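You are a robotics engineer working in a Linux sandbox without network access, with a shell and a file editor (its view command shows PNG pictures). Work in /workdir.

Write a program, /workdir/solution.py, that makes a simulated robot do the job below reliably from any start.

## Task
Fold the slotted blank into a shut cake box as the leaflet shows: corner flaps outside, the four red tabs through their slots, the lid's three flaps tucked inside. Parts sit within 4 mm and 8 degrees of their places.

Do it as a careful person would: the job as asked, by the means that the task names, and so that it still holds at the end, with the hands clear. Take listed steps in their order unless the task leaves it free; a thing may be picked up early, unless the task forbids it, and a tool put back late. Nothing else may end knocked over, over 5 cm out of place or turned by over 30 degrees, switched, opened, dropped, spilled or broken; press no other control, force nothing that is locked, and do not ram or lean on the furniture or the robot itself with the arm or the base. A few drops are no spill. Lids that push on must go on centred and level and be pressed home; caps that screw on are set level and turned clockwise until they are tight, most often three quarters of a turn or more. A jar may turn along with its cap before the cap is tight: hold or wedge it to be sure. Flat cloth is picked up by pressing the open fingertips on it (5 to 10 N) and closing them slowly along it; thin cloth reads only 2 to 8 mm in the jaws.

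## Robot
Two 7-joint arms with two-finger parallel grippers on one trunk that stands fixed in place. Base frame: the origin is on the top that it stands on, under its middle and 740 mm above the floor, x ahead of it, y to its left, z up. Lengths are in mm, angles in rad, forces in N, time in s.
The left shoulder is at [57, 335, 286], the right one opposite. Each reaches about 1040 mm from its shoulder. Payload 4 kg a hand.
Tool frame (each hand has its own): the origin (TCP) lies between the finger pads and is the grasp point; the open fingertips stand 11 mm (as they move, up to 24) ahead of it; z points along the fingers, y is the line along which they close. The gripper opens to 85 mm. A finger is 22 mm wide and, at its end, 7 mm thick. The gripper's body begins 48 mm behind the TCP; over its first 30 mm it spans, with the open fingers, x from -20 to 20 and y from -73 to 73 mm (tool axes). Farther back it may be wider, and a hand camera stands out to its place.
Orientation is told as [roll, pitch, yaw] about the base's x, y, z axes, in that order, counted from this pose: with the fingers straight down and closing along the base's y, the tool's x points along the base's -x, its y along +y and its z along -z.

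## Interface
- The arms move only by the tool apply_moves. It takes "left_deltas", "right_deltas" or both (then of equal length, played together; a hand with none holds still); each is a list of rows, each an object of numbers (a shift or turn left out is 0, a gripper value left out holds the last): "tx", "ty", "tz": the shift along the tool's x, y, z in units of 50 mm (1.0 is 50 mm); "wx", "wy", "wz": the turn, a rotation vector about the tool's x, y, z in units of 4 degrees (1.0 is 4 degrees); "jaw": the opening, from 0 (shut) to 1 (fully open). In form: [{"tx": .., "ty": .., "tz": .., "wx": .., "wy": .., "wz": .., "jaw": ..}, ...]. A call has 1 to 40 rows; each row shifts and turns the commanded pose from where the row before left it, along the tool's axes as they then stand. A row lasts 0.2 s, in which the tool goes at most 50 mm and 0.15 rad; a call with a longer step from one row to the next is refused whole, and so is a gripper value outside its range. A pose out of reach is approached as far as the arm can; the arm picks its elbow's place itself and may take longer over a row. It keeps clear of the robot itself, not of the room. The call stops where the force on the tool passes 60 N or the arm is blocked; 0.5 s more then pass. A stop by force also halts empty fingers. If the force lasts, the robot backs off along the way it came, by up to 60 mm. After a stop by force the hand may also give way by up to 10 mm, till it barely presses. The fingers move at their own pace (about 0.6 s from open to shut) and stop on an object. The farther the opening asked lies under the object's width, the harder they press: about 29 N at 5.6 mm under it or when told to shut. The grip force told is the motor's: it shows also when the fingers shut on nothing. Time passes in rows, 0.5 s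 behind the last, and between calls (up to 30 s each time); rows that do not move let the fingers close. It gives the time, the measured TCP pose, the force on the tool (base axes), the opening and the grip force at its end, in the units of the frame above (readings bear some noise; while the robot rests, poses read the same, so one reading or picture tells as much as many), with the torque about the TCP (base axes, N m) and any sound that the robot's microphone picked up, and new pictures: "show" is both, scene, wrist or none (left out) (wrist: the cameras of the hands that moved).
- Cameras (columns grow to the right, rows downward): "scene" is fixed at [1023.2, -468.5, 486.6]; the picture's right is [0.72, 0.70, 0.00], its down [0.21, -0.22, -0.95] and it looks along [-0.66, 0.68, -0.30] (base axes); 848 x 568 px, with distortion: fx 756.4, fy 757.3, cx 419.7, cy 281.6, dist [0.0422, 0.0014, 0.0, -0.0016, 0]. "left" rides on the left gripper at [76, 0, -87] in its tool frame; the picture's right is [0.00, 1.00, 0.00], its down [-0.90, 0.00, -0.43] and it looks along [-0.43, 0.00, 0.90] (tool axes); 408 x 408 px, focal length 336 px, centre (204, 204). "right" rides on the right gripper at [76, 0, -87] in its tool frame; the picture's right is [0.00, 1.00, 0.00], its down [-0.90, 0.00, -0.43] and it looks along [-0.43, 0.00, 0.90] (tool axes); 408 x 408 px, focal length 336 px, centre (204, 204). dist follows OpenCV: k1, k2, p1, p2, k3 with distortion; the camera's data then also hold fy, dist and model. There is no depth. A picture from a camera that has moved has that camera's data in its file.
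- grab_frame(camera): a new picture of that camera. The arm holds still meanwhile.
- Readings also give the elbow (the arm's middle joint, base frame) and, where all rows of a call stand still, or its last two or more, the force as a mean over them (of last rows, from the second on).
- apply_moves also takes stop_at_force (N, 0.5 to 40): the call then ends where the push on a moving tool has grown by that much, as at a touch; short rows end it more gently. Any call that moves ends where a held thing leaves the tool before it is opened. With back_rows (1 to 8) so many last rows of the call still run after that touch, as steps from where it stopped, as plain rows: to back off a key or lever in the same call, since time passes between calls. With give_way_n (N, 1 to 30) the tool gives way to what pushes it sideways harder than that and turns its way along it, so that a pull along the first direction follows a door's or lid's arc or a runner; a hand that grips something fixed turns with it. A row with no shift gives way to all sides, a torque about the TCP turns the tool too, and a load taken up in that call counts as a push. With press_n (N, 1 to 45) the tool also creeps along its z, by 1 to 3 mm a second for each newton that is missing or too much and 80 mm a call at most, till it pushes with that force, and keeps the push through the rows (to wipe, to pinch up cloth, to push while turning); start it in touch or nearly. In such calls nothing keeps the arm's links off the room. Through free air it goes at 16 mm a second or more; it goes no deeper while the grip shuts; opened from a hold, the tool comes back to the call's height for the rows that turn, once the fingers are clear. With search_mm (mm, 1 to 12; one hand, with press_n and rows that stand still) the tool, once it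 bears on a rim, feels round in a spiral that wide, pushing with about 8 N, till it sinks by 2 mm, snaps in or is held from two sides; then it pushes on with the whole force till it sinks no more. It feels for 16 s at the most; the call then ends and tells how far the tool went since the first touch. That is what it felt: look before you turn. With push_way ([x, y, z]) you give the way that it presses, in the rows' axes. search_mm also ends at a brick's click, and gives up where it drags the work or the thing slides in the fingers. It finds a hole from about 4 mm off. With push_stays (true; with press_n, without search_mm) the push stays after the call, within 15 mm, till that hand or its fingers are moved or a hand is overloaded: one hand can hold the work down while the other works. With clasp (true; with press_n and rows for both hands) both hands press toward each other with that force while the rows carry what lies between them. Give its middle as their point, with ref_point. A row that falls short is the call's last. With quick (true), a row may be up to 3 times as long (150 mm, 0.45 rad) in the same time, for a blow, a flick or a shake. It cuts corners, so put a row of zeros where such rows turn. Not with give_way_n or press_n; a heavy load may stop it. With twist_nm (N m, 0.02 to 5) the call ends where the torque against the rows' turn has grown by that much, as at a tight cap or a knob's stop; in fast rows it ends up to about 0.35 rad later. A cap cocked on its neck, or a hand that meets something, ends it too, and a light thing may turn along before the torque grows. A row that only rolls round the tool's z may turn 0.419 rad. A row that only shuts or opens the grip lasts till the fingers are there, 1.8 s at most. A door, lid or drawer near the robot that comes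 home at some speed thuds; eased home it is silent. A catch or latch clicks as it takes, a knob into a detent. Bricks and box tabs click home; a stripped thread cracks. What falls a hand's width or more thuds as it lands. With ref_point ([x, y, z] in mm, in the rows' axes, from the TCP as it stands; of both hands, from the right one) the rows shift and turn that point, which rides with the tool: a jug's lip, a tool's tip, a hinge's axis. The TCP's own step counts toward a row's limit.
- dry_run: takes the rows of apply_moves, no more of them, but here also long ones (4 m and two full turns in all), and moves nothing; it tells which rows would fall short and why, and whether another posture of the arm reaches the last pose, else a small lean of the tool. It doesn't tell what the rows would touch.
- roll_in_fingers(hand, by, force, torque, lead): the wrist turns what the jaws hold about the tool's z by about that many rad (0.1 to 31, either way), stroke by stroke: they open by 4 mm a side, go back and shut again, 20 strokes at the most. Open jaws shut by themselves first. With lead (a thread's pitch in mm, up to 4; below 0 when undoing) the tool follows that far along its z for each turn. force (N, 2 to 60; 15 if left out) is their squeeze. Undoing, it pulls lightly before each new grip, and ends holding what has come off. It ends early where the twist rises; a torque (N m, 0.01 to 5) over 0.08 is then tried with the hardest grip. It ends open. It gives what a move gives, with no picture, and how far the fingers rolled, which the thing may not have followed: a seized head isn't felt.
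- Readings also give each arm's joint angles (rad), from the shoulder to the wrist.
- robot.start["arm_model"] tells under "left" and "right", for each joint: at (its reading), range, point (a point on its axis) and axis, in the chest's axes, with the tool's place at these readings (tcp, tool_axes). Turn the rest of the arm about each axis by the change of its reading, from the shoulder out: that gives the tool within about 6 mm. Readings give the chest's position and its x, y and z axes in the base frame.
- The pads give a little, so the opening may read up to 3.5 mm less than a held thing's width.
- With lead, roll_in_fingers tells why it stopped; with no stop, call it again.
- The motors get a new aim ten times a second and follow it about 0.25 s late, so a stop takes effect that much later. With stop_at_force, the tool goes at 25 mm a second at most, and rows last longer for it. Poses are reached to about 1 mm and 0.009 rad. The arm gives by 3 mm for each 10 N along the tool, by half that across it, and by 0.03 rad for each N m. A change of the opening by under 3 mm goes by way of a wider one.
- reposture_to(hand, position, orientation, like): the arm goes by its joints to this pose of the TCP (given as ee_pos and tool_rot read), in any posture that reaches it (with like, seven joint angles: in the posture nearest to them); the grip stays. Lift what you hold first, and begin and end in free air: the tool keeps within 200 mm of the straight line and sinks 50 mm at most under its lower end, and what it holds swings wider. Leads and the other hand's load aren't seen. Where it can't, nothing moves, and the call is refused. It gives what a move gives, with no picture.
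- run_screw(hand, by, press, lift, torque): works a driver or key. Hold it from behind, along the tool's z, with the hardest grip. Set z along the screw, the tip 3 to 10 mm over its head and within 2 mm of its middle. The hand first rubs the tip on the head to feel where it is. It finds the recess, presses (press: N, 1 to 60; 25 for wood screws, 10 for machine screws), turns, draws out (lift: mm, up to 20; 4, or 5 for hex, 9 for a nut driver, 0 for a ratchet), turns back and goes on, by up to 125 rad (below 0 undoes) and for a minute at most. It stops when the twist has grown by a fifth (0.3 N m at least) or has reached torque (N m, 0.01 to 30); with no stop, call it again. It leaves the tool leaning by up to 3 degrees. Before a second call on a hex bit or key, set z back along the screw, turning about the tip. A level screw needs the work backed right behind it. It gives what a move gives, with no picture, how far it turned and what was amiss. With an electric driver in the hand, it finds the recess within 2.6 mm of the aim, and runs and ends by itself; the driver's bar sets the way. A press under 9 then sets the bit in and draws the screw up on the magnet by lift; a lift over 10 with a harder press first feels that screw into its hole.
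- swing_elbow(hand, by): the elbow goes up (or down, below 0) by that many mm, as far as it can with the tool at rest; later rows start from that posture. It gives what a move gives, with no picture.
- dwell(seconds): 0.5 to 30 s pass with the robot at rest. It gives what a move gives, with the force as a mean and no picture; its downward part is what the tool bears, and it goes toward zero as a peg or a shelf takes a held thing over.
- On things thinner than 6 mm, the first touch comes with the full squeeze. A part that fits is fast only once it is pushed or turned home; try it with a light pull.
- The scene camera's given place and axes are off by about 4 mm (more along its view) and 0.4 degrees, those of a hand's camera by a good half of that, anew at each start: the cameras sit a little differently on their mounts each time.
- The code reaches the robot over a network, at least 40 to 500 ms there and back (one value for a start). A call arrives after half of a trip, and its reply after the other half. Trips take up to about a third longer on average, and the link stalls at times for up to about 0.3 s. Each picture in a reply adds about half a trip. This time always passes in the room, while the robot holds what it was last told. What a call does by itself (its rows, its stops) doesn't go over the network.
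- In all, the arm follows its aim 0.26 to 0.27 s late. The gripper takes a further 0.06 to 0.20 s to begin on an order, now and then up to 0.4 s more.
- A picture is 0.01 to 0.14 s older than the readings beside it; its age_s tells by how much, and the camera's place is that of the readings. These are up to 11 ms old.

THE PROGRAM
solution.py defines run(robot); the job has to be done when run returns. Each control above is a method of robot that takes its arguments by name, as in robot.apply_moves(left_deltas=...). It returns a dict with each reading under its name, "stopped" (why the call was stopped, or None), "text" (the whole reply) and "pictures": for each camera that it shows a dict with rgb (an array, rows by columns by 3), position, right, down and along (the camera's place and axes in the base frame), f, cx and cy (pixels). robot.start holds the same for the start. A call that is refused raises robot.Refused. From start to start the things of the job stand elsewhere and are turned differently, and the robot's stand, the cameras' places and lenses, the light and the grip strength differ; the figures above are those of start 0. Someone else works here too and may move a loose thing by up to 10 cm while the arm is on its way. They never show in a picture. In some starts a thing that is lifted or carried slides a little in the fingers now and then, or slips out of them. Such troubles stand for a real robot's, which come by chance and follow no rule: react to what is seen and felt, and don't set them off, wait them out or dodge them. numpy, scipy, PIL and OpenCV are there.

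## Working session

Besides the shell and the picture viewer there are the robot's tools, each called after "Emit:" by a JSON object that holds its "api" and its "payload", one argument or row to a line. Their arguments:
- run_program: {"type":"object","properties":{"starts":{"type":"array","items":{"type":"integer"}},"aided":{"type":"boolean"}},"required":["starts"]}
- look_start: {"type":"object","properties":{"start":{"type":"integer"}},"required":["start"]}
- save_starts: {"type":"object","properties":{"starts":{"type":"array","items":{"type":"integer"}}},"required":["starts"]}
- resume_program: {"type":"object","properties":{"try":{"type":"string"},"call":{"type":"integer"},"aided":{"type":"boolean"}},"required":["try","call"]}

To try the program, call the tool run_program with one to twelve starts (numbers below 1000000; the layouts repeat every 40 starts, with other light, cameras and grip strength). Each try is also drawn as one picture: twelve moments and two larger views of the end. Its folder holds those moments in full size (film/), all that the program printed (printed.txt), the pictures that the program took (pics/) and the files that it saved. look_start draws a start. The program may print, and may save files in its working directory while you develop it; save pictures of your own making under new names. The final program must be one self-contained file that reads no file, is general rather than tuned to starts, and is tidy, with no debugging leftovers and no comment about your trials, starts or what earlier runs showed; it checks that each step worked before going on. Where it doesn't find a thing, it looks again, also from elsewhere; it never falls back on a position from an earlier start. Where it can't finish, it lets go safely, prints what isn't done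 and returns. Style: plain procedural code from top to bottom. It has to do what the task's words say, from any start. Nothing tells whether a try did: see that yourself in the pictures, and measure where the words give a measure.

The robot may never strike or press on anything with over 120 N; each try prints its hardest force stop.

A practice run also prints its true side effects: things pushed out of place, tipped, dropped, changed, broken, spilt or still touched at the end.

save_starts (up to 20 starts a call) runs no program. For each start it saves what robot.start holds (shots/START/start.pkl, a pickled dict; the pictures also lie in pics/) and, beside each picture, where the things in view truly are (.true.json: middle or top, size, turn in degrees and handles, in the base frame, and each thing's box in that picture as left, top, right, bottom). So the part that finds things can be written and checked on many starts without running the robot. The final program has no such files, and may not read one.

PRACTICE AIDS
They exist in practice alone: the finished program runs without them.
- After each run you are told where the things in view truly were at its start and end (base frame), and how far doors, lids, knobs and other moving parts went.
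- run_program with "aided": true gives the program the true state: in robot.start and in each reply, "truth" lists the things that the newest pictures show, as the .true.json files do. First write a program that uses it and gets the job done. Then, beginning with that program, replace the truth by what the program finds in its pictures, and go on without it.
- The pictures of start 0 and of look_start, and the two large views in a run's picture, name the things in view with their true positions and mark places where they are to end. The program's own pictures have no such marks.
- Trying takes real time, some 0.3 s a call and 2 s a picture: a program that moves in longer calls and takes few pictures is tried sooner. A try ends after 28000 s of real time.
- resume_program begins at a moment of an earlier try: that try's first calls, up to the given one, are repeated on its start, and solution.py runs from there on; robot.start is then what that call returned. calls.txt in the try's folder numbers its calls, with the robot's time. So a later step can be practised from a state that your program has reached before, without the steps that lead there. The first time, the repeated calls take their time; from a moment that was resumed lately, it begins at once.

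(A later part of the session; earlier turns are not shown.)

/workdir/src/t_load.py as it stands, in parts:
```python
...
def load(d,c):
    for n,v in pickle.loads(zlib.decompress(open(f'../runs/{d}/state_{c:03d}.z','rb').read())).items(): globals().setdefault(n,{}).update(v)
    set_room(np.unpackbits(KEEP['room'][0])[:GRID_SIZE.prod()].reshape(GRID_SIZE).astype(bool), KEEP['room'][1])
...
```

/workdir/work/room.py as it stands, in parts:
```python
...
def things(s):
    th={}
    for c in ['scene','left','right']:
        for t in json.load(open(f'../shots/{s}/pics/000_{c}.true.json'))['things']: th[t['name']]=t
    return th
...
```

View /workdir/runs/032_start1/film/11_9s.png

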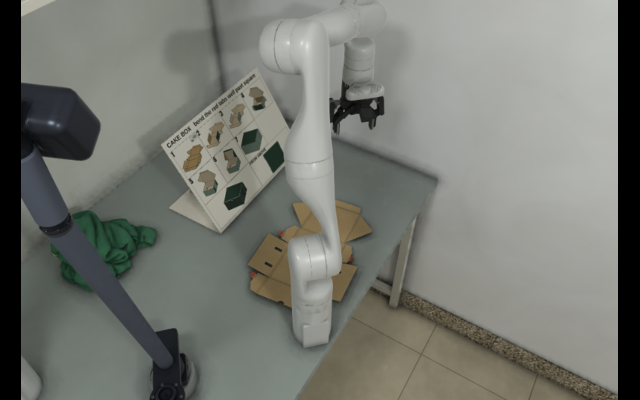

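```bash
cd /workdir/runs; ls 032_start33/film; ls 032_start33/pics | tail -5
```

```text
00_0s.png
01_57s.png
02_95s.png
03_159s.png
04_246s.png
05_318s.png
06_441s.png
07_558s.png
08_662s.png
09_758s.png
10_841s.png
11_973s.png
386_left.png
391_scene.json
391_scene.png
394_right.json
394_right.png
```

```bash
cd /workdir; python3 -c "
import cv2,numpy as np,glob
a=cv2.imread('shots/1/pics/000_scene.png') if glob.glob('shots/1/pics/000_scene.png') else cv2.imread(glob.glob('shots/1/**/*scene.png',recursive=True)[0])
b=cv2.imread('runs/032_start33/pics/391_scene.png')
c=cv2.imread('runs/032_start33/film/11_973s.png')
d=cv2.imread('runs/032_start1/film.png')
print(a.shape,b.shape,c.shape,d.shape)
c=cv2.resize(c,(848,568))
d=cv2.resize(d[-d.shape[0]*2//5:],(848,568))
cv2.imwrite('work/v.png',np.vstack([np.hstack([a,d]),np.hstack([b,c])]))
import pickle
s=pickle.load(open('shots/1/start.pkl','rb'))
for k in s:
  if k.startswith('left') or k.startswith('right'): print(k,s[k])
"
```

```text
(568, 848, 3) (568, 848, 3) (400, 640, 3) (1000, 1280, 3)
left_ee_pos [373.1, 335.5, 244.1]
left_tool_rot [0.0, 0.0, 0.0]
left_wrist_force [0.4, -0.1, 0.1]
left_torque [0.0, -0.02, 0.02]
left_opening 85.1
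left_finger_force 0.0
left_joint angles [-2.115, -0.764, -1.279, 1.958, -0.728, 1.484, -2.124]
left_elbow [204.2, 72.3, 585.9]
right_ee_pos [446.3, -532.7, 286.3]
right_tool_rot [0.0, 0.0, 0.0]
right_wrist_force [-0.2, 0.4, 0.3]
right_torque [0.05, -0.02, -0.01]
right_opening 85.2
right_finger_force 0.0
right_joint angles [-0.005, 0.365, 0.686, 1.55, -0.236, 1.312, -2.423]
right_elbow [215.1, -341.4, 678.4]
```

View /workdir/work/v.png

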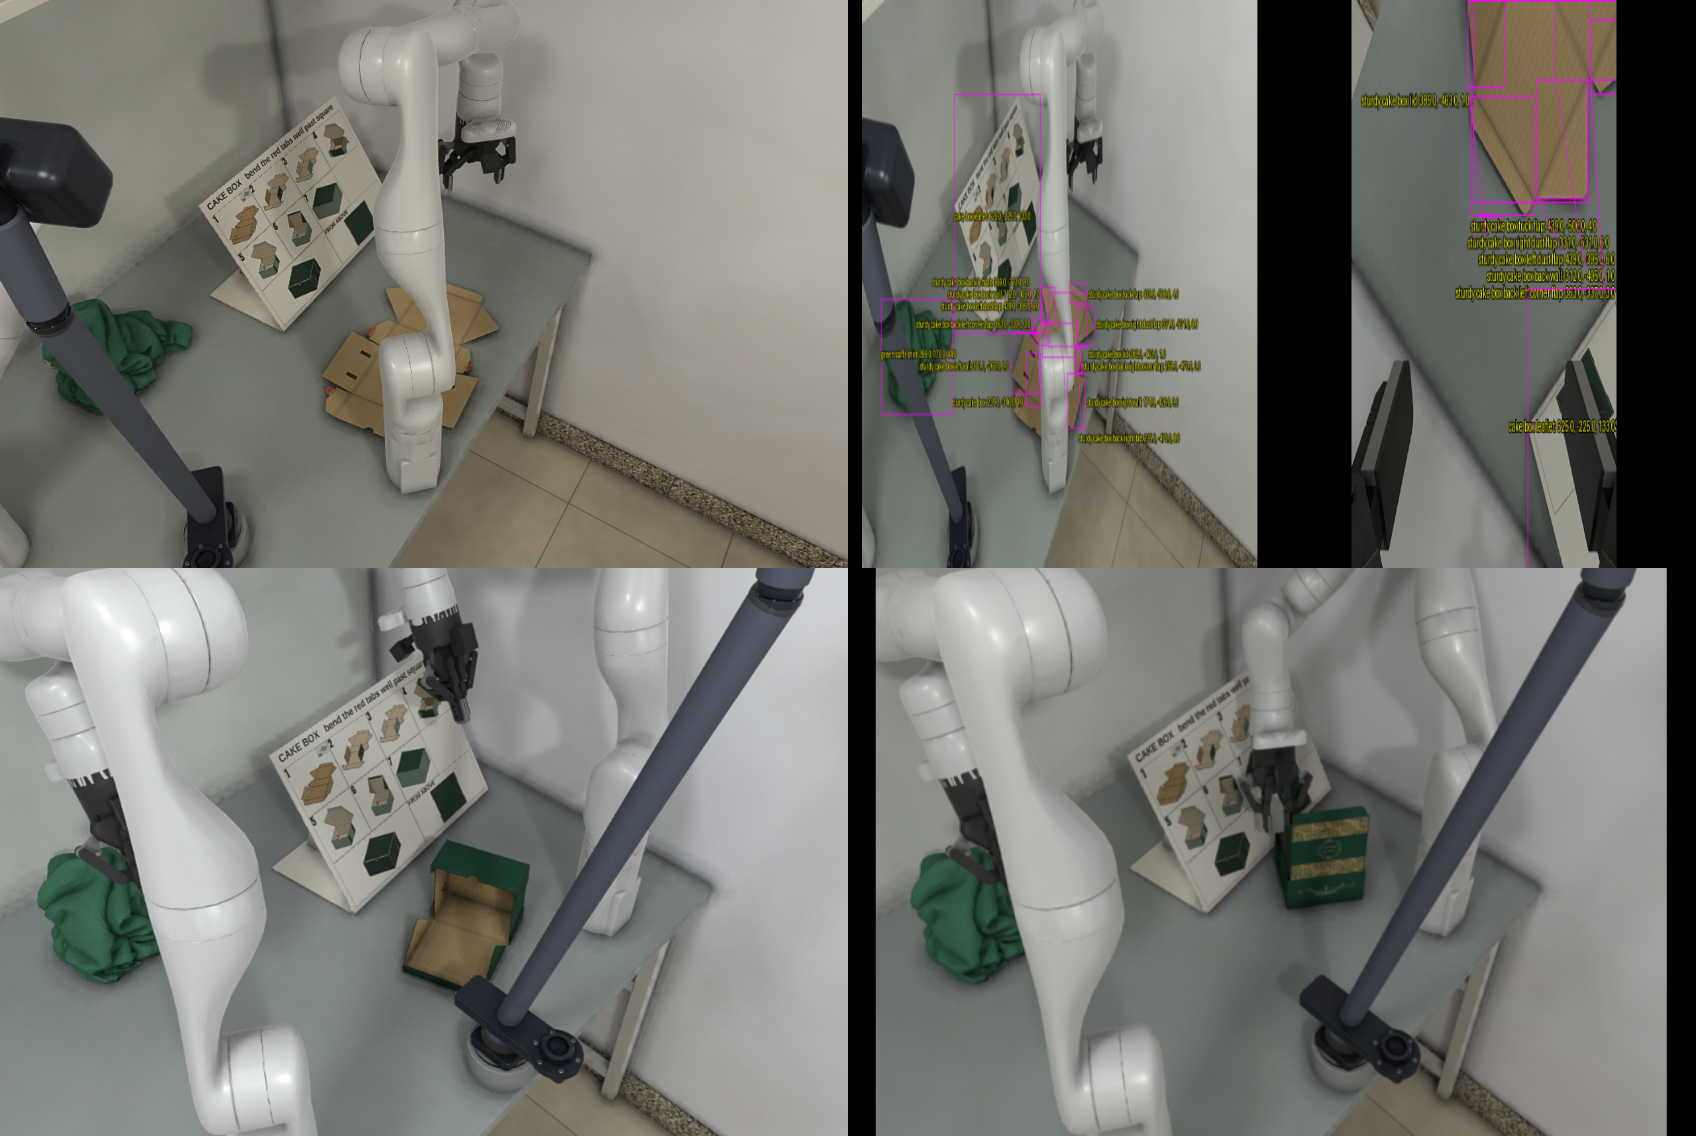

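```bash
cd /workdir; python3 -c "
import cv2,numpy as np,glob,pickle
ims=[]
for n in range(40):
  s=pickle.load(open(f'shots/{n}/start.pkl','rb'))
  a=cv2.resize(s['pictures']['scene']['rgb'][...,::-1],(339,227),interpolation=cv2.INTER_AREA).copy()
  cv2.putText(a,str(n),(4,220),0,0.7,(0,0,255),2);ims.append(a)
cv2.imwrite('work/v.png',np.vstack([np.hstack(ims[i:i+5]) for i in range(0,40,5)]))
"; cat work/room.py | head -40; cat shots/1/pics/000_scene.true.json | head -c 1200
```

```text
import json,pickle,numpy as np,cv2
def things(s):
    th={}
    for c in ['scene','left','right']:
        for t in json.load(open(f'../shots/{s}/pics/000_{c}.true.json'))['things']: th[t['name']]=t
    return th
if __name__=='__main__':
    ims=[]
    for s in range(40):
        th=things(s);L=th.get('cake box leaflet');T=th.get('green staff t-shirt');b=th['sturdy cake box']
        o=''
        if L and T:
            a=np.radians(L['yaw']);R=np.array([[np.cos(a),-np.sin(a)],[np.sin(a),np.cos(a)]])
            o=str(np.round(R.T@(np.array(T['centre'][:2])-L['centre'][:2])))
        print(s,b['centre'][:2],b['yaw'],'L',L and (L['centre'][:2],L['yaw']),'T',T and T['centre'][:2],o)
        P=pickle.load(open(f'../shots/{s}/start.pkl','rb'))['pictures']['scene']
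        xs,ys=np.meshgrid(np.arange(900,-700,-5.),np.arange(900,-900,-5.),indexing='ij')
        X=np.stack([xs,ys,0*xs],-1)-P['position']
        z=X@P['along'];u=X@P['right']/z;v=X@P['down']/z
        u=np.where(z>0,u*P['f']+P['cx'],-1);v=v*P['f']+P['cy']
        im=cv2.remap(P['rgb'][:,:,::-1],u.astype('f4'),v.astype('f4'),cv2.INTER_LINEAR)
        f=lambda x,y:(int((900-y)/5),int((900-x)/5))
        for q in [(60,330),(60,-330),(0,0)]: cv2.circle(im,f(*q),10,(0,0,255),1)
        cv2.rectangle(im,f(520,450),f(-50,-450),(0,255,0),1)
        cv2.putText(im,str(s),(5,25),0,0.9,(0,255,255),2)
        ims.append(im)
    sel=[1,3,4,6,7,9,21,22,30,36,38,28,19,2,5]
    cv2.imwrite('v.png',np.vstack([np.hstack([ims[k] for k in sel[i*5:i*5+5]]) for i in range(3)]))
{"time_s": 0.0, "things": [{"name": "sturdy cake box", "centre": [237.0, -346.0, 1.0], "size": [138.0, 122.0, 2.0], "yaw": -128.0, "tilt": 0, "foot_top_z": [0.0, 2.0], "box": [352, 353, 383, 406]}, {"name": "green staff t-shirt", "centre": [399.0, 176.0, 44.0], "corners": [[285.0, 163.0, 3.0], [458.0, 26.0, 7.0], [530.0, 165.0, 2.0], [390.0, 275.0, 61.0]], "top_z": 144.0, "own_corners": [[338.0, 104.0, 4.0], [393.0, 197.0, 2.0], [433.0, 28.0, 12.0], [308.0, 170.0, 1.0]], "lies_open": 0.12, "neck": [500.0, 232.0, 5.0], "box": [41, 299, 193, 414]}, {"name": "sturdy cake box tuck flap", "centre": [439.0, -506.0, 4.0], "handles": [[441.0, -507.0, 4.0]], "moves": "turns", "axis": [-0.62, -0.78, 0.0], "pivot": [432.0, -500.0, 1.0], "now": 16.0, "shut_open": [90.0, 0.0], "box": [445, 283, 482, 303]}, {"name": "sturdy cake box lid", "centre": [385.0, -463.0, 1.0], "moves": "turns", "axis": [-0.62, -0.78, 0.0], "pivot": [338.0, -425.0, 1.0], "now": -0.0, "shut_open": [90.0, 0.0], "box": [399, 292, 482, 346]}, {"name": "sturdy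 cake box right dust flap", "centre": [331.0, -531.0, 6.0], "handles": [[315.0, -555.0, 13.0]], "moves": "turns", "axis": [-0.78, 0.62, 0.0], "pivot": [343.0, -514.0, 1
```

View /workdir/work/v.png

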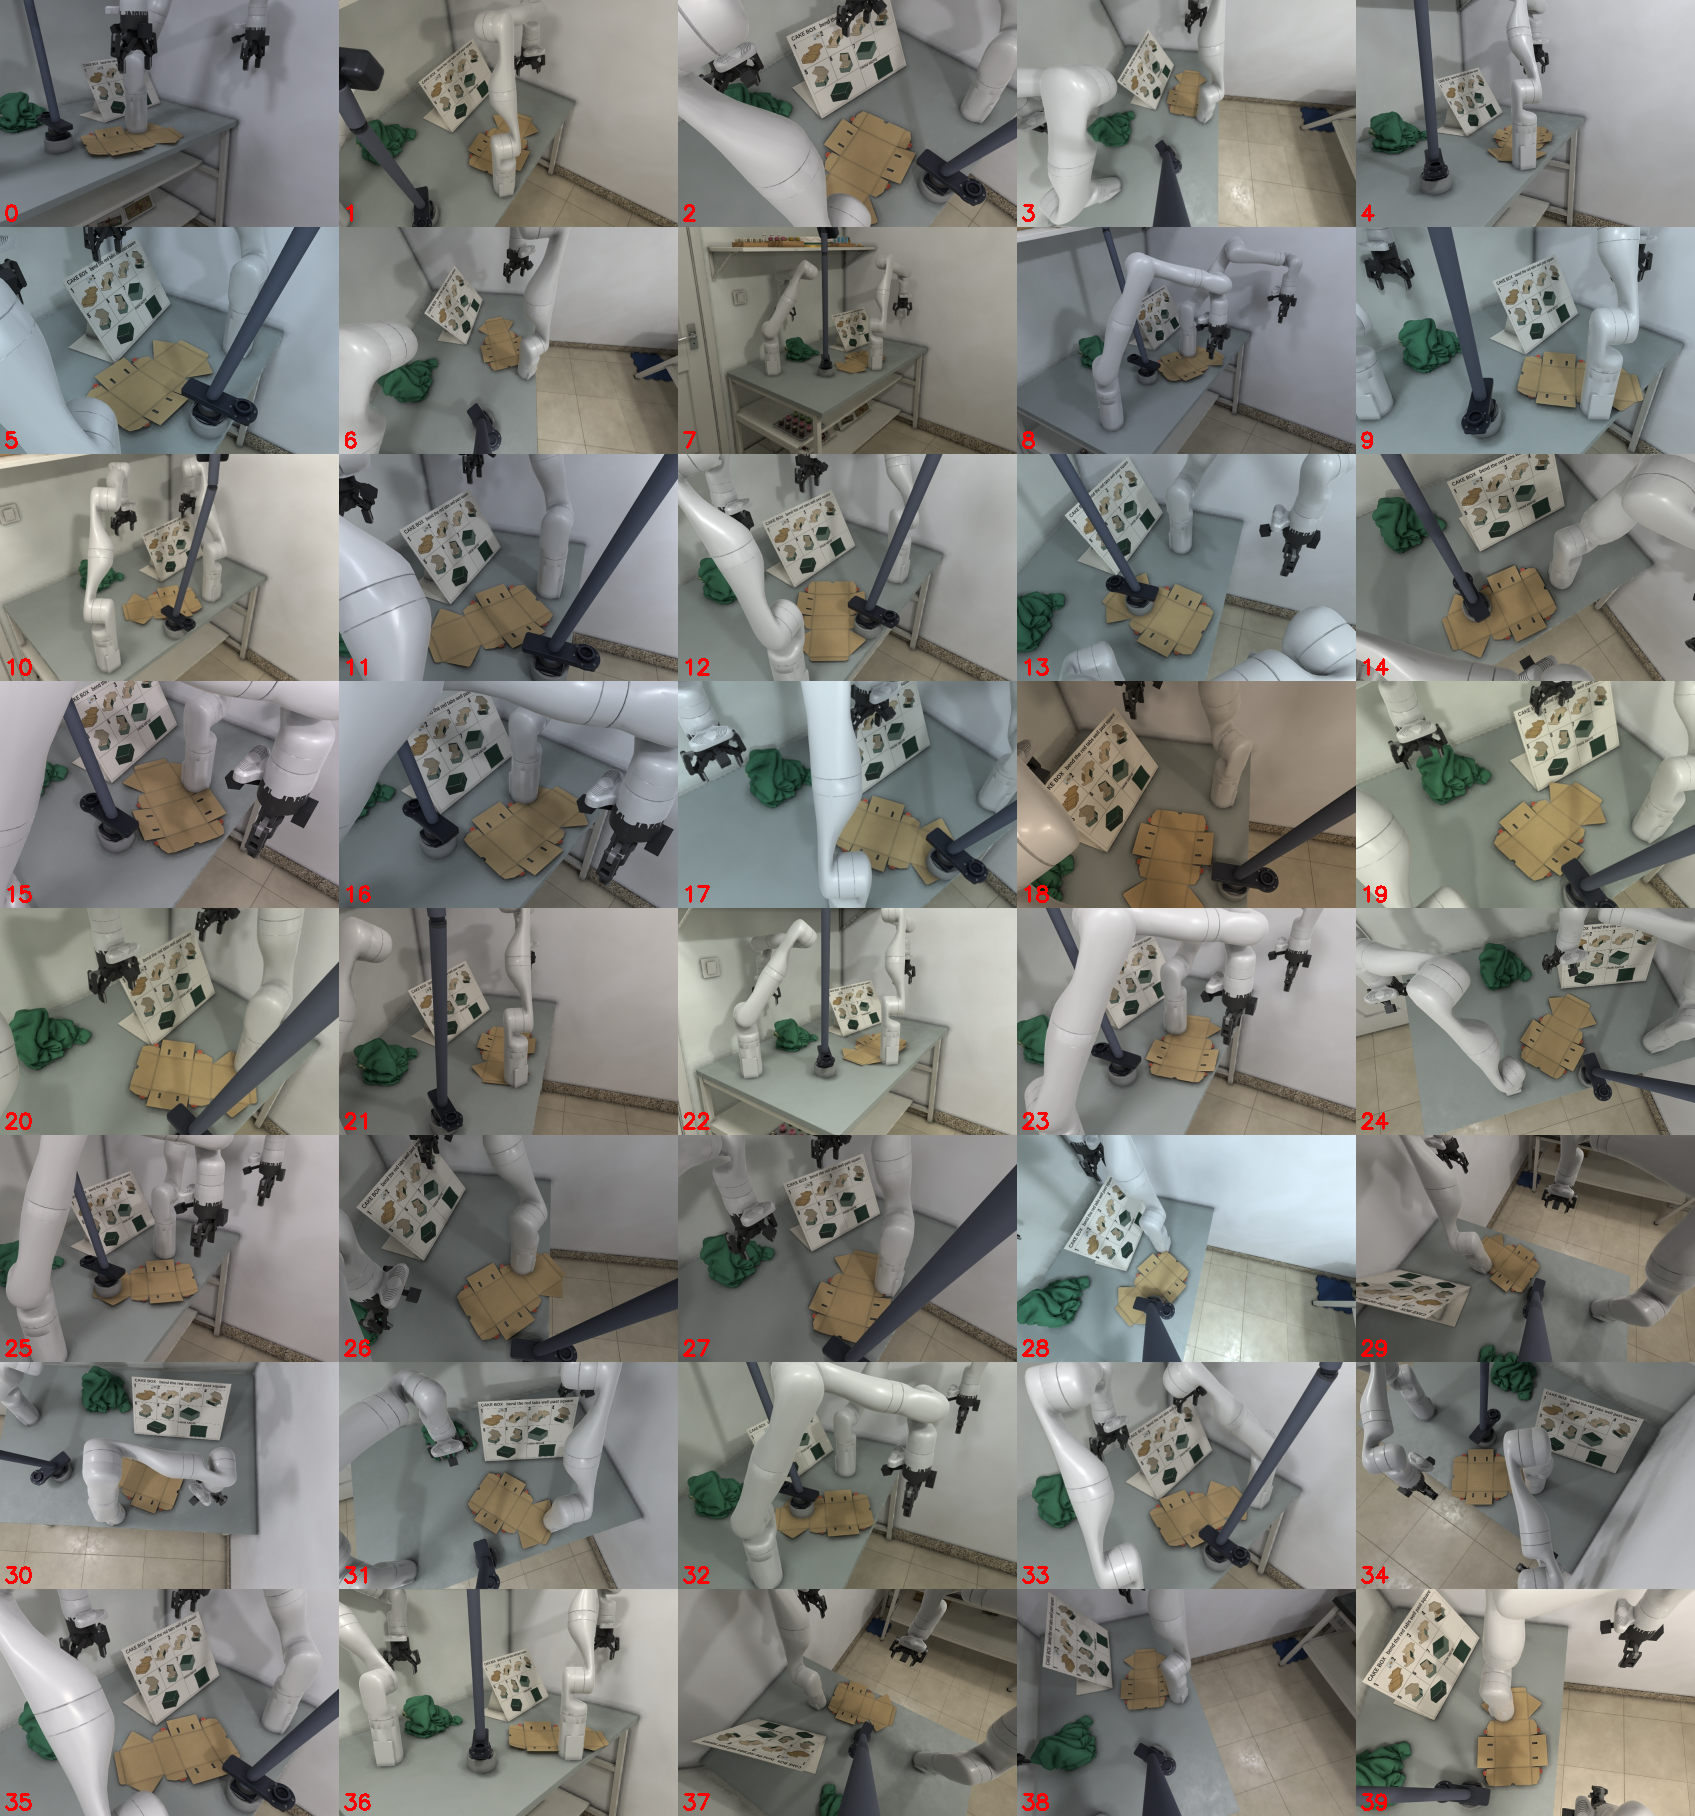

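```bash
cd /workdir/work; python3 -c "
import cv2,numpy as np,glob,pickle
ims=[]
for n in (7,10,22,8):
  s=pickle.load(open(f'../shots/{n}/start.pkl','rb'))
  ims.append(s['pictures']['scene']['rgb'][...,::-1])
cv2.imwrite('v.png',np.vstack([np.hstack(ims[:2]),np.hstack(ims[2:])]))
from room import things
for s in range(40):
  th=things(s);L=th.get('cake box leaflet');T=th.get('green staff t-shirt');b=th['sturdy cake box']
  o=''
  if L:
    a=np.radians(L['yaw']);R=np.array([[np.cos(a),-np.sin(a)],[np.sin(a),np.cos(a)]]);f=lambda p:np.round(R.T@(np.array(p[:2])-L['centre'][:2])).astype(int)
    print(s,'L',L['centre'][:2],L['yaw'],'shirt',T and f(T['centre']),'box',f(b['centre']),'mast',f([0,0]))
"
```

```text
1 L [625.0, -225.0] -44.0 shirt [-441  131] box [-195 -357] mast [-606 -272]
2 L [492.0, -159.0] -97.0 shirt [-413   65] box [-169 -294] mast [ -98 -508]
3 L [501.0, -217.0] -54.0 shirt [-420   91] box [ -74 -280] mast [-470 -278]
4 L [639.0, -227.0] -39.0 shirt [-391  157] box [-129 -350] mast [-639 -226]
5 L [478.0, -235.0] -83.0 shirt [-459  186] box [-275 -228] mast [-292 -446]
6 L [637.0, -259.0] -49.0 shirt [-484  106] box [-206 -335] mast [-613 -311]
7 L [590.0, -264.0] -47.0 shirt [-500  108] box [-237 -293] mast [-595 -251]
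9 L [549.0, -169.0] -37.0 shirt [-427  199] box [-256 -267] mast [-540 -195]
10 L [457.0, -426.0] -85.0 shirt [-454  190] box [-310 -279] mast [-464 -418]
11 L [450.0, -360.0] -96.0 shirt [-417  114] box [-168 -299] mast [-311 -485]
12 L [452.0, -226.0] -94.0 shirt [-379  129] box [-184 -283] mast [-194 -467]
17 L [477.0, -160.0] -86.0 shirt [-393  158] box [-262 -248] mast [-193 -465]
18 L [482.0, -260.0] -101.0 shirt [-419   46] box [-102 -298] mast [-163 -523]
19 L [487.0, -317.0] -87.0 shirt [-453  144] box [-319 -251] mast [-342 -470]
20 L [467.0, -334.0] -81.0 shirt [-449  213] box [-254 -226] mast [-403 -409]
21 L [592.0, -287.0] -62.0 shirt [-438   14] box [ -30 -346] mast [-531 -388]
22 L [599.0, -281.0] -56.0 shirt [-481   41] box [-145 -331] mast [-568 -339]
24 L [487.0, -245.0] -100.0 shirt [-501   33] box [-296 -373] mast [-157 -522]
26 L [497.0, -525.0] -102.0 shirt [-481   10] box [-265 -430] mast [-410 -595]
27 L [448.0, -521.0] -104.0 shirt [-489   42] box [-253 -401] mast [-397 -561]
28 L [302.0, -343.0] -91.0 shirt [-439  147] box [-191 -297] mast [-338 -308]
31 L [480.0, -344.0] -105.0 shirt [-407   23] box [-138 -310] mast [-208 -553]
33 L [474.0, -238.0] -82.0 shirt [-458  199] box [-218 -248] mast [-302 -436]
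35 L [473.0, -229.0] -90.0 shirt [-472  134] box [-191 -264] mast [-229 -473]
38 L [614.0, -293.0] -49.0 shirt [-492   96] box [-248 -277] mast [-624 -271]
```

View /workdir/work/v.png

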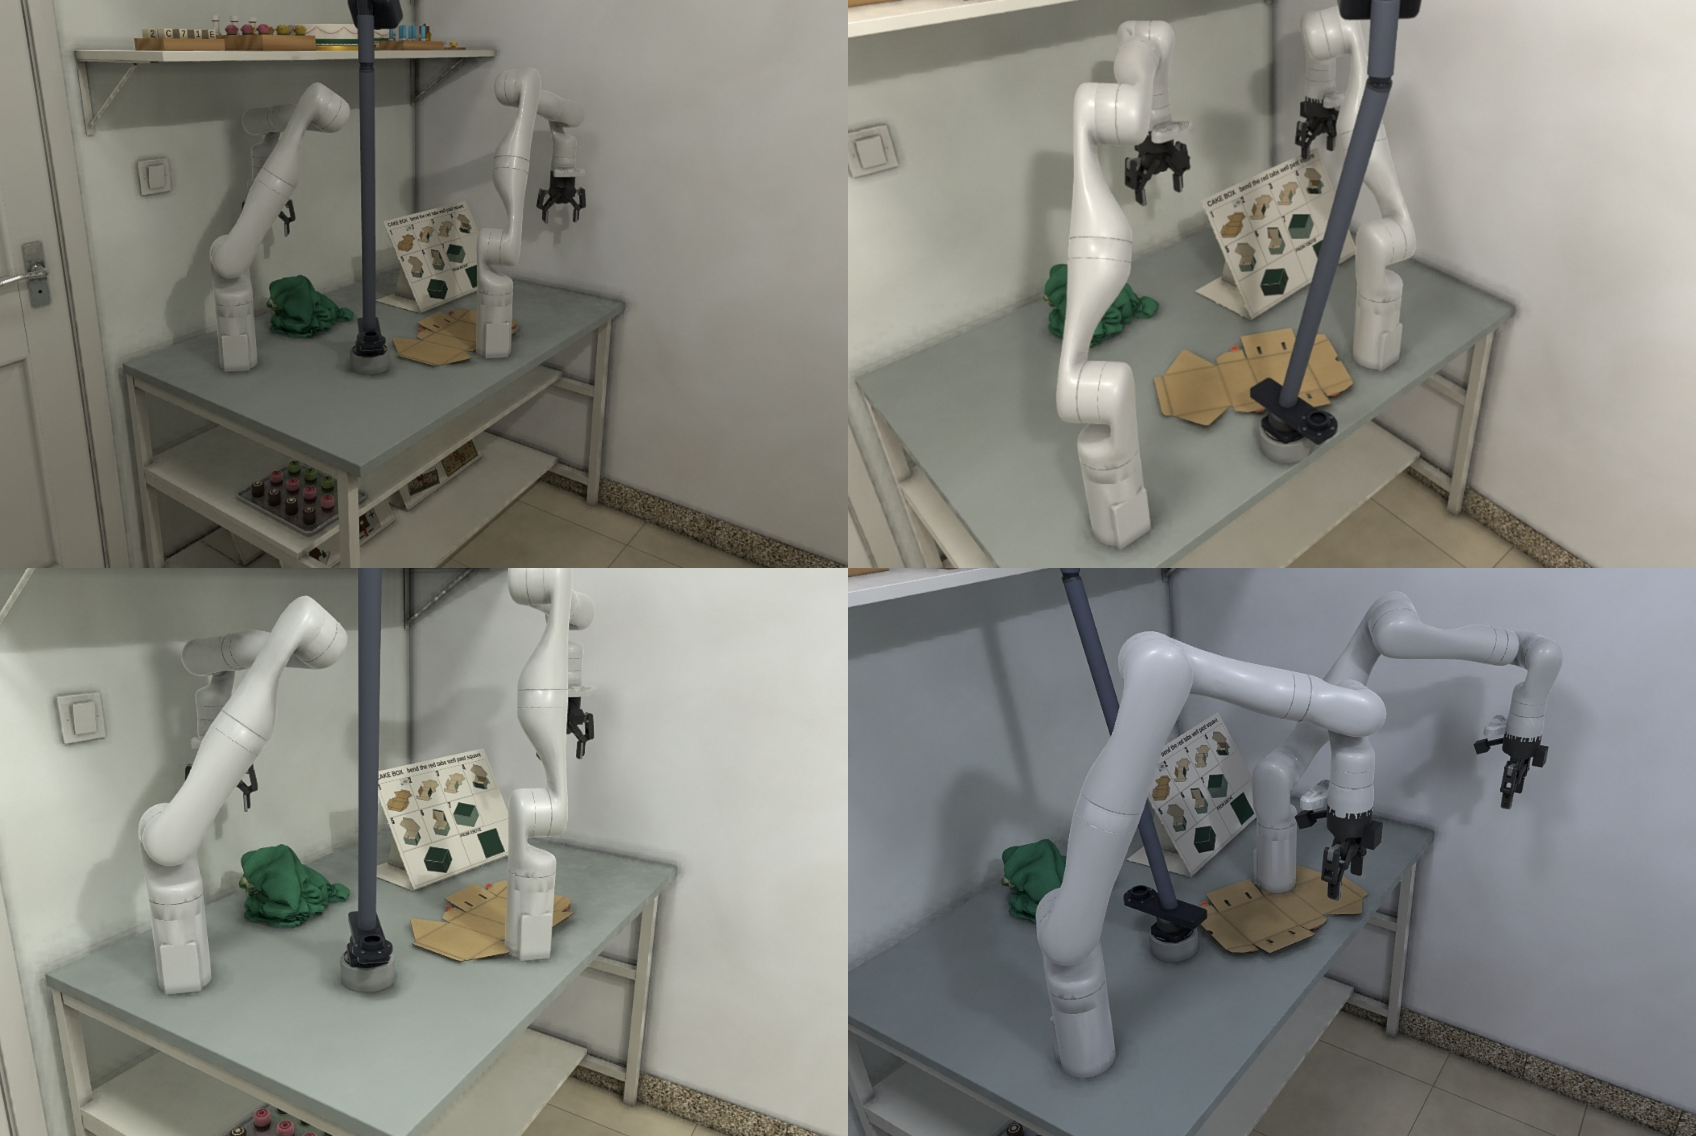

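```bash
cd /workdir/work; cat > shelf.py <<'E'
import cv2,numpy as np,pickle
np.set_printoptions(suppress=True,precision=0)
def cam(n): return pickle.load(open(f'../shots/{n}/start.pkl','rb'))['pictures']['scene']
def ray(P,u,v):
    K=np.array([[P['f'],0,P['cx']],[0,P.get('fy',P['f']),P['cy']],[0,0,1]])
    x,y=cv2.undistortPoints(np.array([[[u,v]]],'f8'),K,np.array(P.get('dist',[0]*5),'f8'))[0,0]
    return np.array(P['position']),x*np.array(P['right'])+y*np.array(P['down'])+np.array(P['along'])
def onz(P,u,v,z=0):
    o,d=ray(P,u,v);return o+d*(z-o[2])/d[2]
P=cam(7);print({k:v for k,v in P.items() if k!='rgb'})
A,B,C=[onz(P,*p) for p in [(122,367),(359,471),(626,304)]]
print(A,B,C,np.linalg.norm(A-B),np.linalg.norm(C-B))
e=(C-B)/np.linalg.norm(C-B);n=np.array([-e[1],e[0],0]);print(e*100,n*100)
def onwall(P,u,v,p,n):
    o,d=ray(P,u,v);return o+d*((p-o)@n)/(d@n)
S=onwall(P,77,58,A+20*n,n);print('shelf back',S,(S-B)@e,(S-B)@n)
for p in [(170,62),(495,56),(170,55),(495,51)]:
    F=onwall(P,*p,S,e) if p[0]<200 else onwall(P,*p,C,e);print(F,(F-B)@e,(F-B)@n)
print('bracket foot',onwall(P,90,135,A+20*n,n))
print('switch',onwall(P,155,175,A+20*n,n))
print('mast in table frame',(-B)@e,(-B)@n)
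P=cam(10);print([onz(P,*p) for p in [(856-848,378),(1516-848,311)]])
P=cam(22);print([onz(P,*p) for p in [(46,978-568),(678,868-568)]])
P=cam(8);print([onz(P,*p) for p in [(1434-848,833-568)]])
P=cam(33);print([onz(P,*p) for p in [(713,886-568)]])
P=cam(1);print([onz(P,*p) for p in [(593,257),(395,567)]])
E
python3 shelf.py
```

```text
{'position': array([-1763.,    86.,   767.]), 'right': array([-0., -1.,  0.]), 'down': array([-0.,  0., -1.]), 'along': array([ 1., -0., -0.]), 'f': 756.4, 'cx': 419.7, 'cy': 281.6, 'fy': 757.3, 'dist': array([ 0.,  0.,  0., -0.,  0.]), 'model': 'radial', 'age_s': 0.034}
[ 81. 627.   0.] [-484.   55.    0.] [ 409. -817.    0.] 803.8344638030866 1248.87252823109
[ 72. -70.   0.] [70. 72.  0.]
shelf back [ 95. 642. 742.] 3.6917778036951714 823.8232752695416
[-144.  398.  739.] 3.691777803694938 482.18325354098795
[ 767. -451.  744.] 1248.8725282310897 511.9428443065057
[-146.  396.  752.] 3.6917778036953277 479.86762126881746
[ 768. -451.  759.] 1248.8725282310897 512.5016177213346
bracket foot [ 99. 638. 573.]
switch [210. 529. 462.]
mast in table frame 384.77204002020517 298.5711645557124
[array([737., 500.,  -0.]), array([ -87., -708.,    0.])]
[array([124., 581.,   0.]), array([ 430., -865.,    0.])]
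[array([313., 780.,   0.])]
[array([ -50., -512.,    0.])]
[array([ 468., -821.,    0.]), array([-101., -257.,    0.])]
```

```bash
cd /workdir/work
cat > mont.py <<'E'
import pickle,glob,cv2,numpy as np,sys
def load(f):
    s=pickle.load(open(f,'rb'));s['picture']['rgb']=cv2.imdecode(s['picture']['rgb'] if not isinstance(s['picture']['rgb'],bytes) else np.frombuffer(s['picture']['rgb'],'u1'),1);return s
if __name__=='__main__':
    ims=[]
    for run in (0,14,28,33):
        fs=[f for f in sorted(glob.glob(f'../runs/032_start{run}/shot_*.pkl')) if 'scene' not in f]
        for f in [fs[int(i)] for i in np.linspace(8,len(fs)-1,7)][:6] if run!=33 else [fs[int(i)] for i in np.linspace(60,len(fs)-1,6)]:
            s=load(f);a=cv2.resize(s['picture']['rgb'][...,::-1],(300,300),interpolation=cv2.INTER_AREA).copy()
            cv2.putText(a,f"{run} {s['call']} {s['kind']}",(3,14),0,0.5,(0,0,255),1);ims.append(a)
    cv2.imwrite('v.png',np.vstack([np.hstack(ims[i:i+6]) for i in range(0,24,6)]))
E
python3 mont.py
```

```text
(no output)
```

View /workdir/work/v.png

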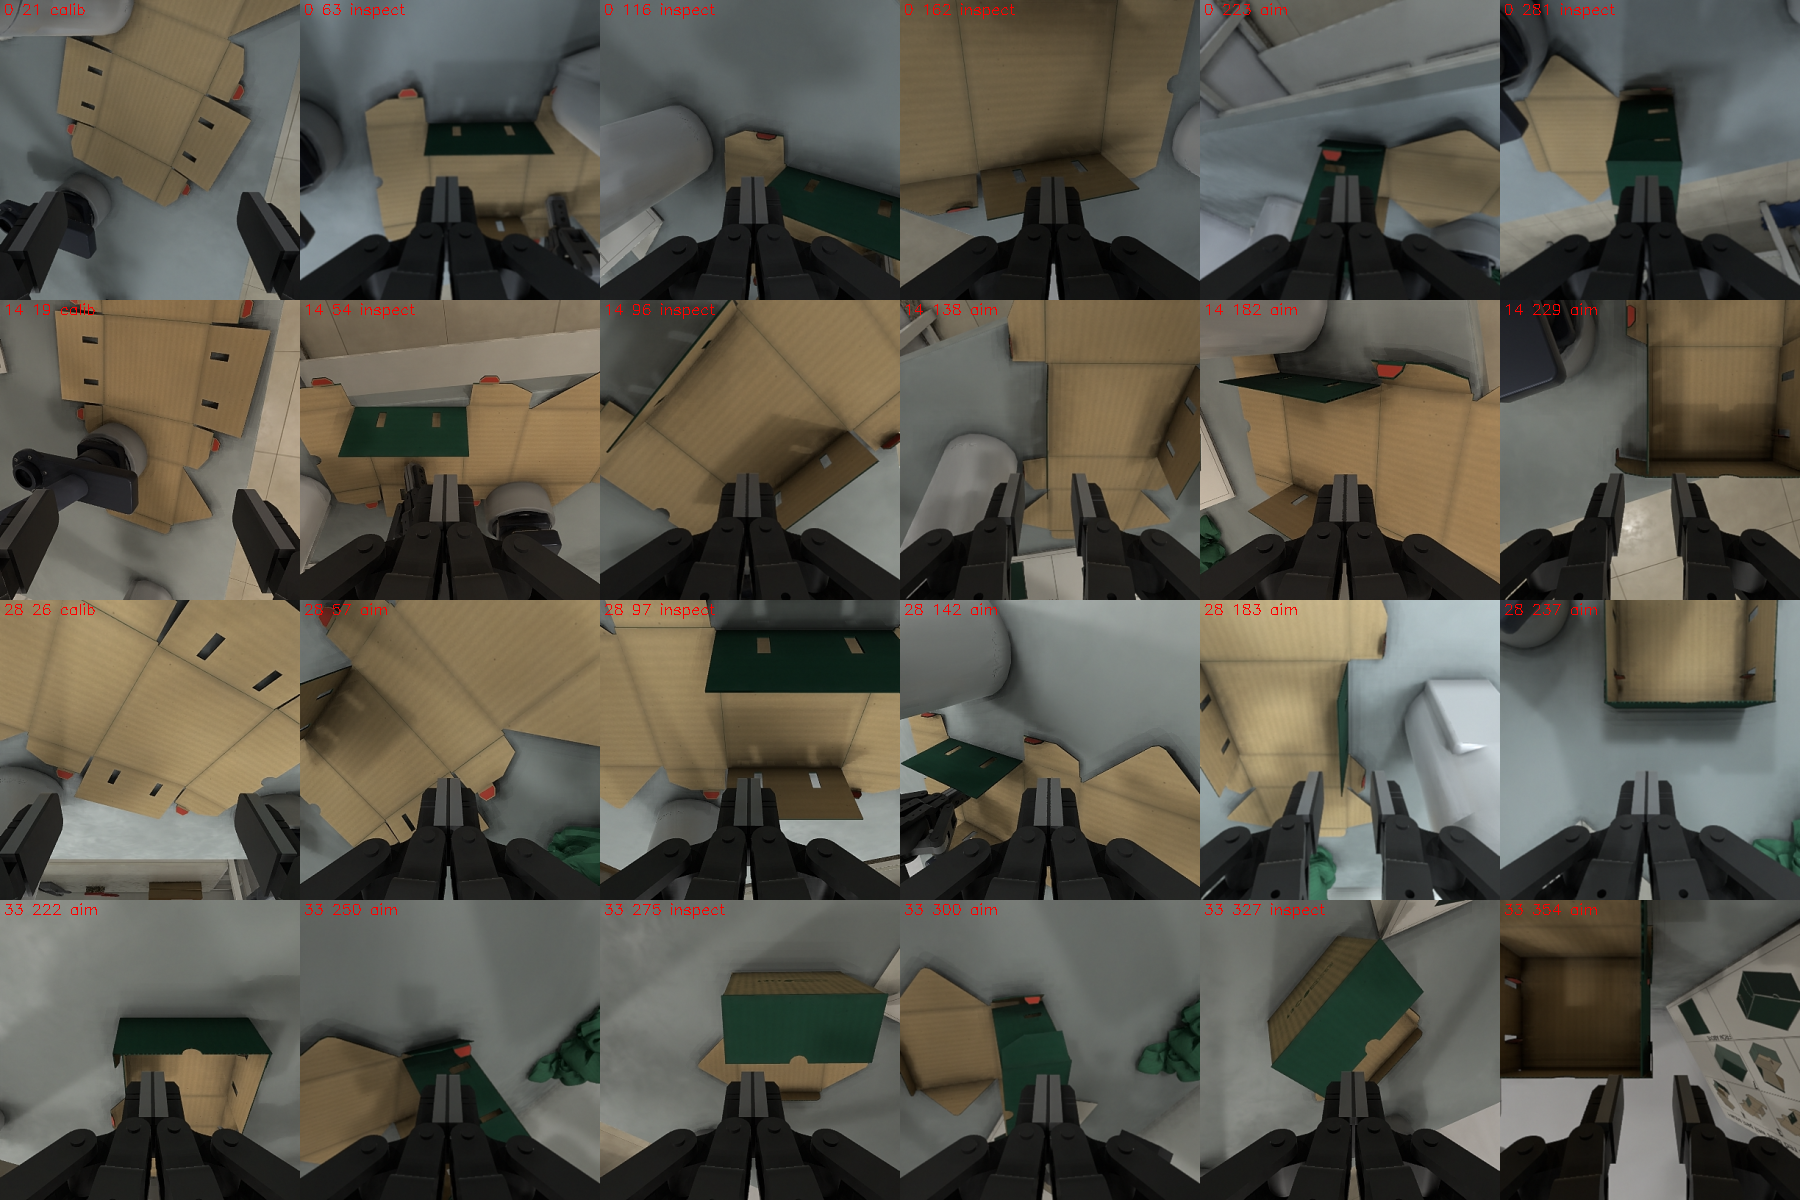

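```bash
cd /workdir/work; cat > z.py <<'E'
from mont import *
def g(r,c): return load(glob.glob(f'../runs/032_start{r}/shot_{c:03d}_*.pkl')[0])['picture']['rgb'][...,::-1]
crops=[g(14,182)[60:210,170:320],g(14,229)[130:280,130:280],g(28,237)[40:190,130:280],g(33,222)[130:280,230:380],g(0,116)[150:300,150:300],g(33,300)[110:260,90:240],g(28,97)[220:370,110:260],g(14,54)[80:230,0:150]]
crops=[cv2.resize(np.clip(c*1.4,0,255).astype('u1'),(450,450),interpolation=cv2.INTER_CUBIC) for c in crops]
cv2.imwrite('v.png',np.vstack([np.hstack(crops[:4]),np.hstack(crops[4:])]))
S=set()
for n in range(40):
    s=pickle.load(open(f'../shots/{n}/start.pkl','rb'))
    for c,p in s['pictures'].items(): S.add((c,p['rgb'].shape,p['f'],p.get('fy'),p['cx'],p['cy'],str(p.get('dist')),p.get('model')))
for x in sorted(S,key=str): print(x)
E
python3 z.py
```

```text
('left', (408, 408, 3), 335.7, None, 204.0, 204.0, 'None', None)
('right', (408, 408, 3), 335.7, None, 204.0, 204.0, 'None', None)
('scene', (568, 848, 3), 314.0, 314.3, 419.7, 281.6, '[ 0.0422  0.0014  0.     -0.0016  0.    ]', 'radial')
('scene', (568, 848, 3), 335.6, 335.9, 419.7, 281.6, '[ 0.0422  0.0014  0.     -0.0016  0.    ]', 'radial')
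('scene', (568, 848, 3), 352.9, 353.3, 419.7, 281.6, '[ 0.0422  0.0014  0.     -0.0016  0.    ]', 'radial')
('scene', (568, 848, 3), 355.4, 355.8, 419.7, 281.6, '[ 0.0422  0.0014  0.     -0.0016  0.    ]', 'radial')
('scene', (568, 848, 3), 366.6, 367.0, 419.7, 281.6, '[ 0.0422  0.0014  0.     -0.0016  0.    ]', 'radial')
('scene', (568, 848, 3), 388.1, 388.6, 419.7, 281.6, '[ 0.0422  0.0014  0.     -0.0016  0.    ]', 'radial')
('scene', (568, 848, 3), 515.5, 516.1, 419.7, 281.6, '[ 0.0422  0.0014  0.     -0.0016  0.    ]', 'radial')
('scene', (568, 848, 3), 591.1, 591.8, 419.7, 281.6, '[ 0.0422  0.0014  0.     -0.0016  0.    ]', 'radial')
('scene', (568, 848, 3), 611.2, 611.9, 419.7, 281.6, '[ 0.0422  0.0014  0.     -0.0016  0.    ]', 'radial')
('scene', (568, 848, 3), 618.6, 619.3, 419.7, 281.6, '[ 0.0422  0.0014  0.     -0.0016  0.    ]', 'radial')
('scene', (568, 848, 3), 628.0, 628.7, 419.7, 281.6, '[ 0.0422  0.0014  0.     -0.0016  0.    ]', 'radial')
('scene', (568, 848, 3), 633.7, 634.4, 419.7, 281.6, '[ 0.0422  0.0014  0.     -0.0016  0.    ]', 'radial')
('scene', (568, 848, 3), 638.0, 638.7, 419.7, 281.6, '[ 0.0422  0.0014  0.     -0.0016  0.    ]', 'radial')
('scene', (568, 848, 3), 649.1, 649.9, 419.7, 281.6, '[ 0.0422  0.0014  0.     -0.0016  0.    ]', 'radial')
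('scene', (568, 848, 3), 653.9, 654.6, 419.7, 281.6, '[ 0.0422  0.0014  0.     -0.0016  0.    ]', 'radial')
('scene', (568, 848, 3), 683.1, 683.9, 419.7, 281.6, '[ 0.0422  0.0014  0.     -0.0016  0.    ]', 'radial')
('scene', (568, 848, 3), 691.7, 692.5, 419.7, 281.6, '[ 0.0422  0.0014  0.     -0.0016  0.    ]', 'radial')
('scene', (568, 848, 3), 708.0, 708.8, 419.7, 281.6, '[ 0.0422  0.0014  0.     -0.0016  0.    ]', 'radial')
('scene', (568, 848, 3), 733.2, 734.0, 419.7, 281.6, '[ 0.0422  0.0014  0.     -0.0016  0.    ]', 'radial')
('scene', (568, 848, 3), 738.5, 739.3, 419.7, 281.6, '[ 0.0422  0.0014  0.     -0.0016  0.    ]', 'radial')
('scene', (568, 848, 3), 756.4, 757.3, 419.7, 281.6, '[ 0.0422  0.0014  0.     -0.0016  0.    ]', 'radial')
```

View /workdir/work/v.png

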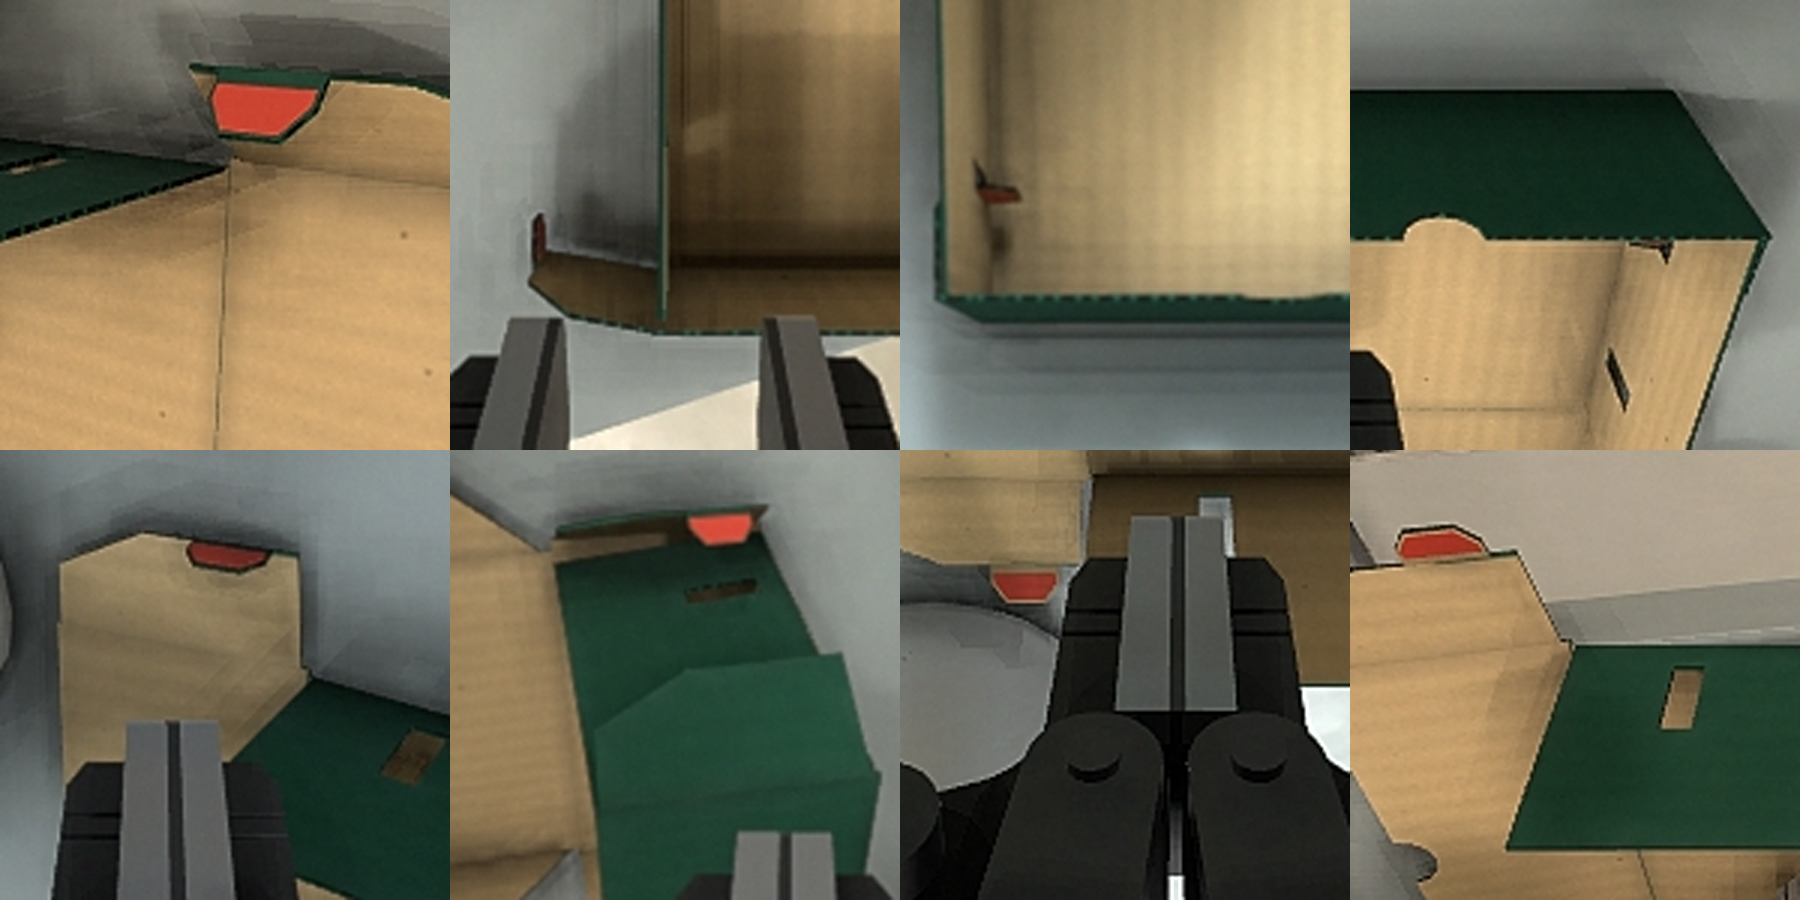

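```bash
cd /workdir/work; cat > z.py <<'E'
from mont import *
ims=[]
for n in range(40):
    s=pickle.load(open(f'../shots/{n}/start.pkl','rb'))
    im=cv2.GaussianBlur(s['pictures']['scene']['rgb'].astype('f4'),(0,0),1.5)
    L=np.log(im+4);a=L[...,0]-L[...,1];b=L[...,2]-L[...,1]
    a-=np.median(a);b-=np.median(b)
    v=np.stack([128+b*900,128-(a+b)*450,128+a*900],-1).clip(0,255).astype('u1')
    v=cv2.resize(v,(339,227),interpolation=cv2.INTER_AREA);cv2.putText(v,str(n),(4,220),0,0.7,(0,0,0),2);ims.append(v)
cv2.imwrite('v.png',np.vstack([np.hstack(ims[i:i+5]) for i in range(0,40,5)]))
E
python3 z.py
```

```text
(no output)
```

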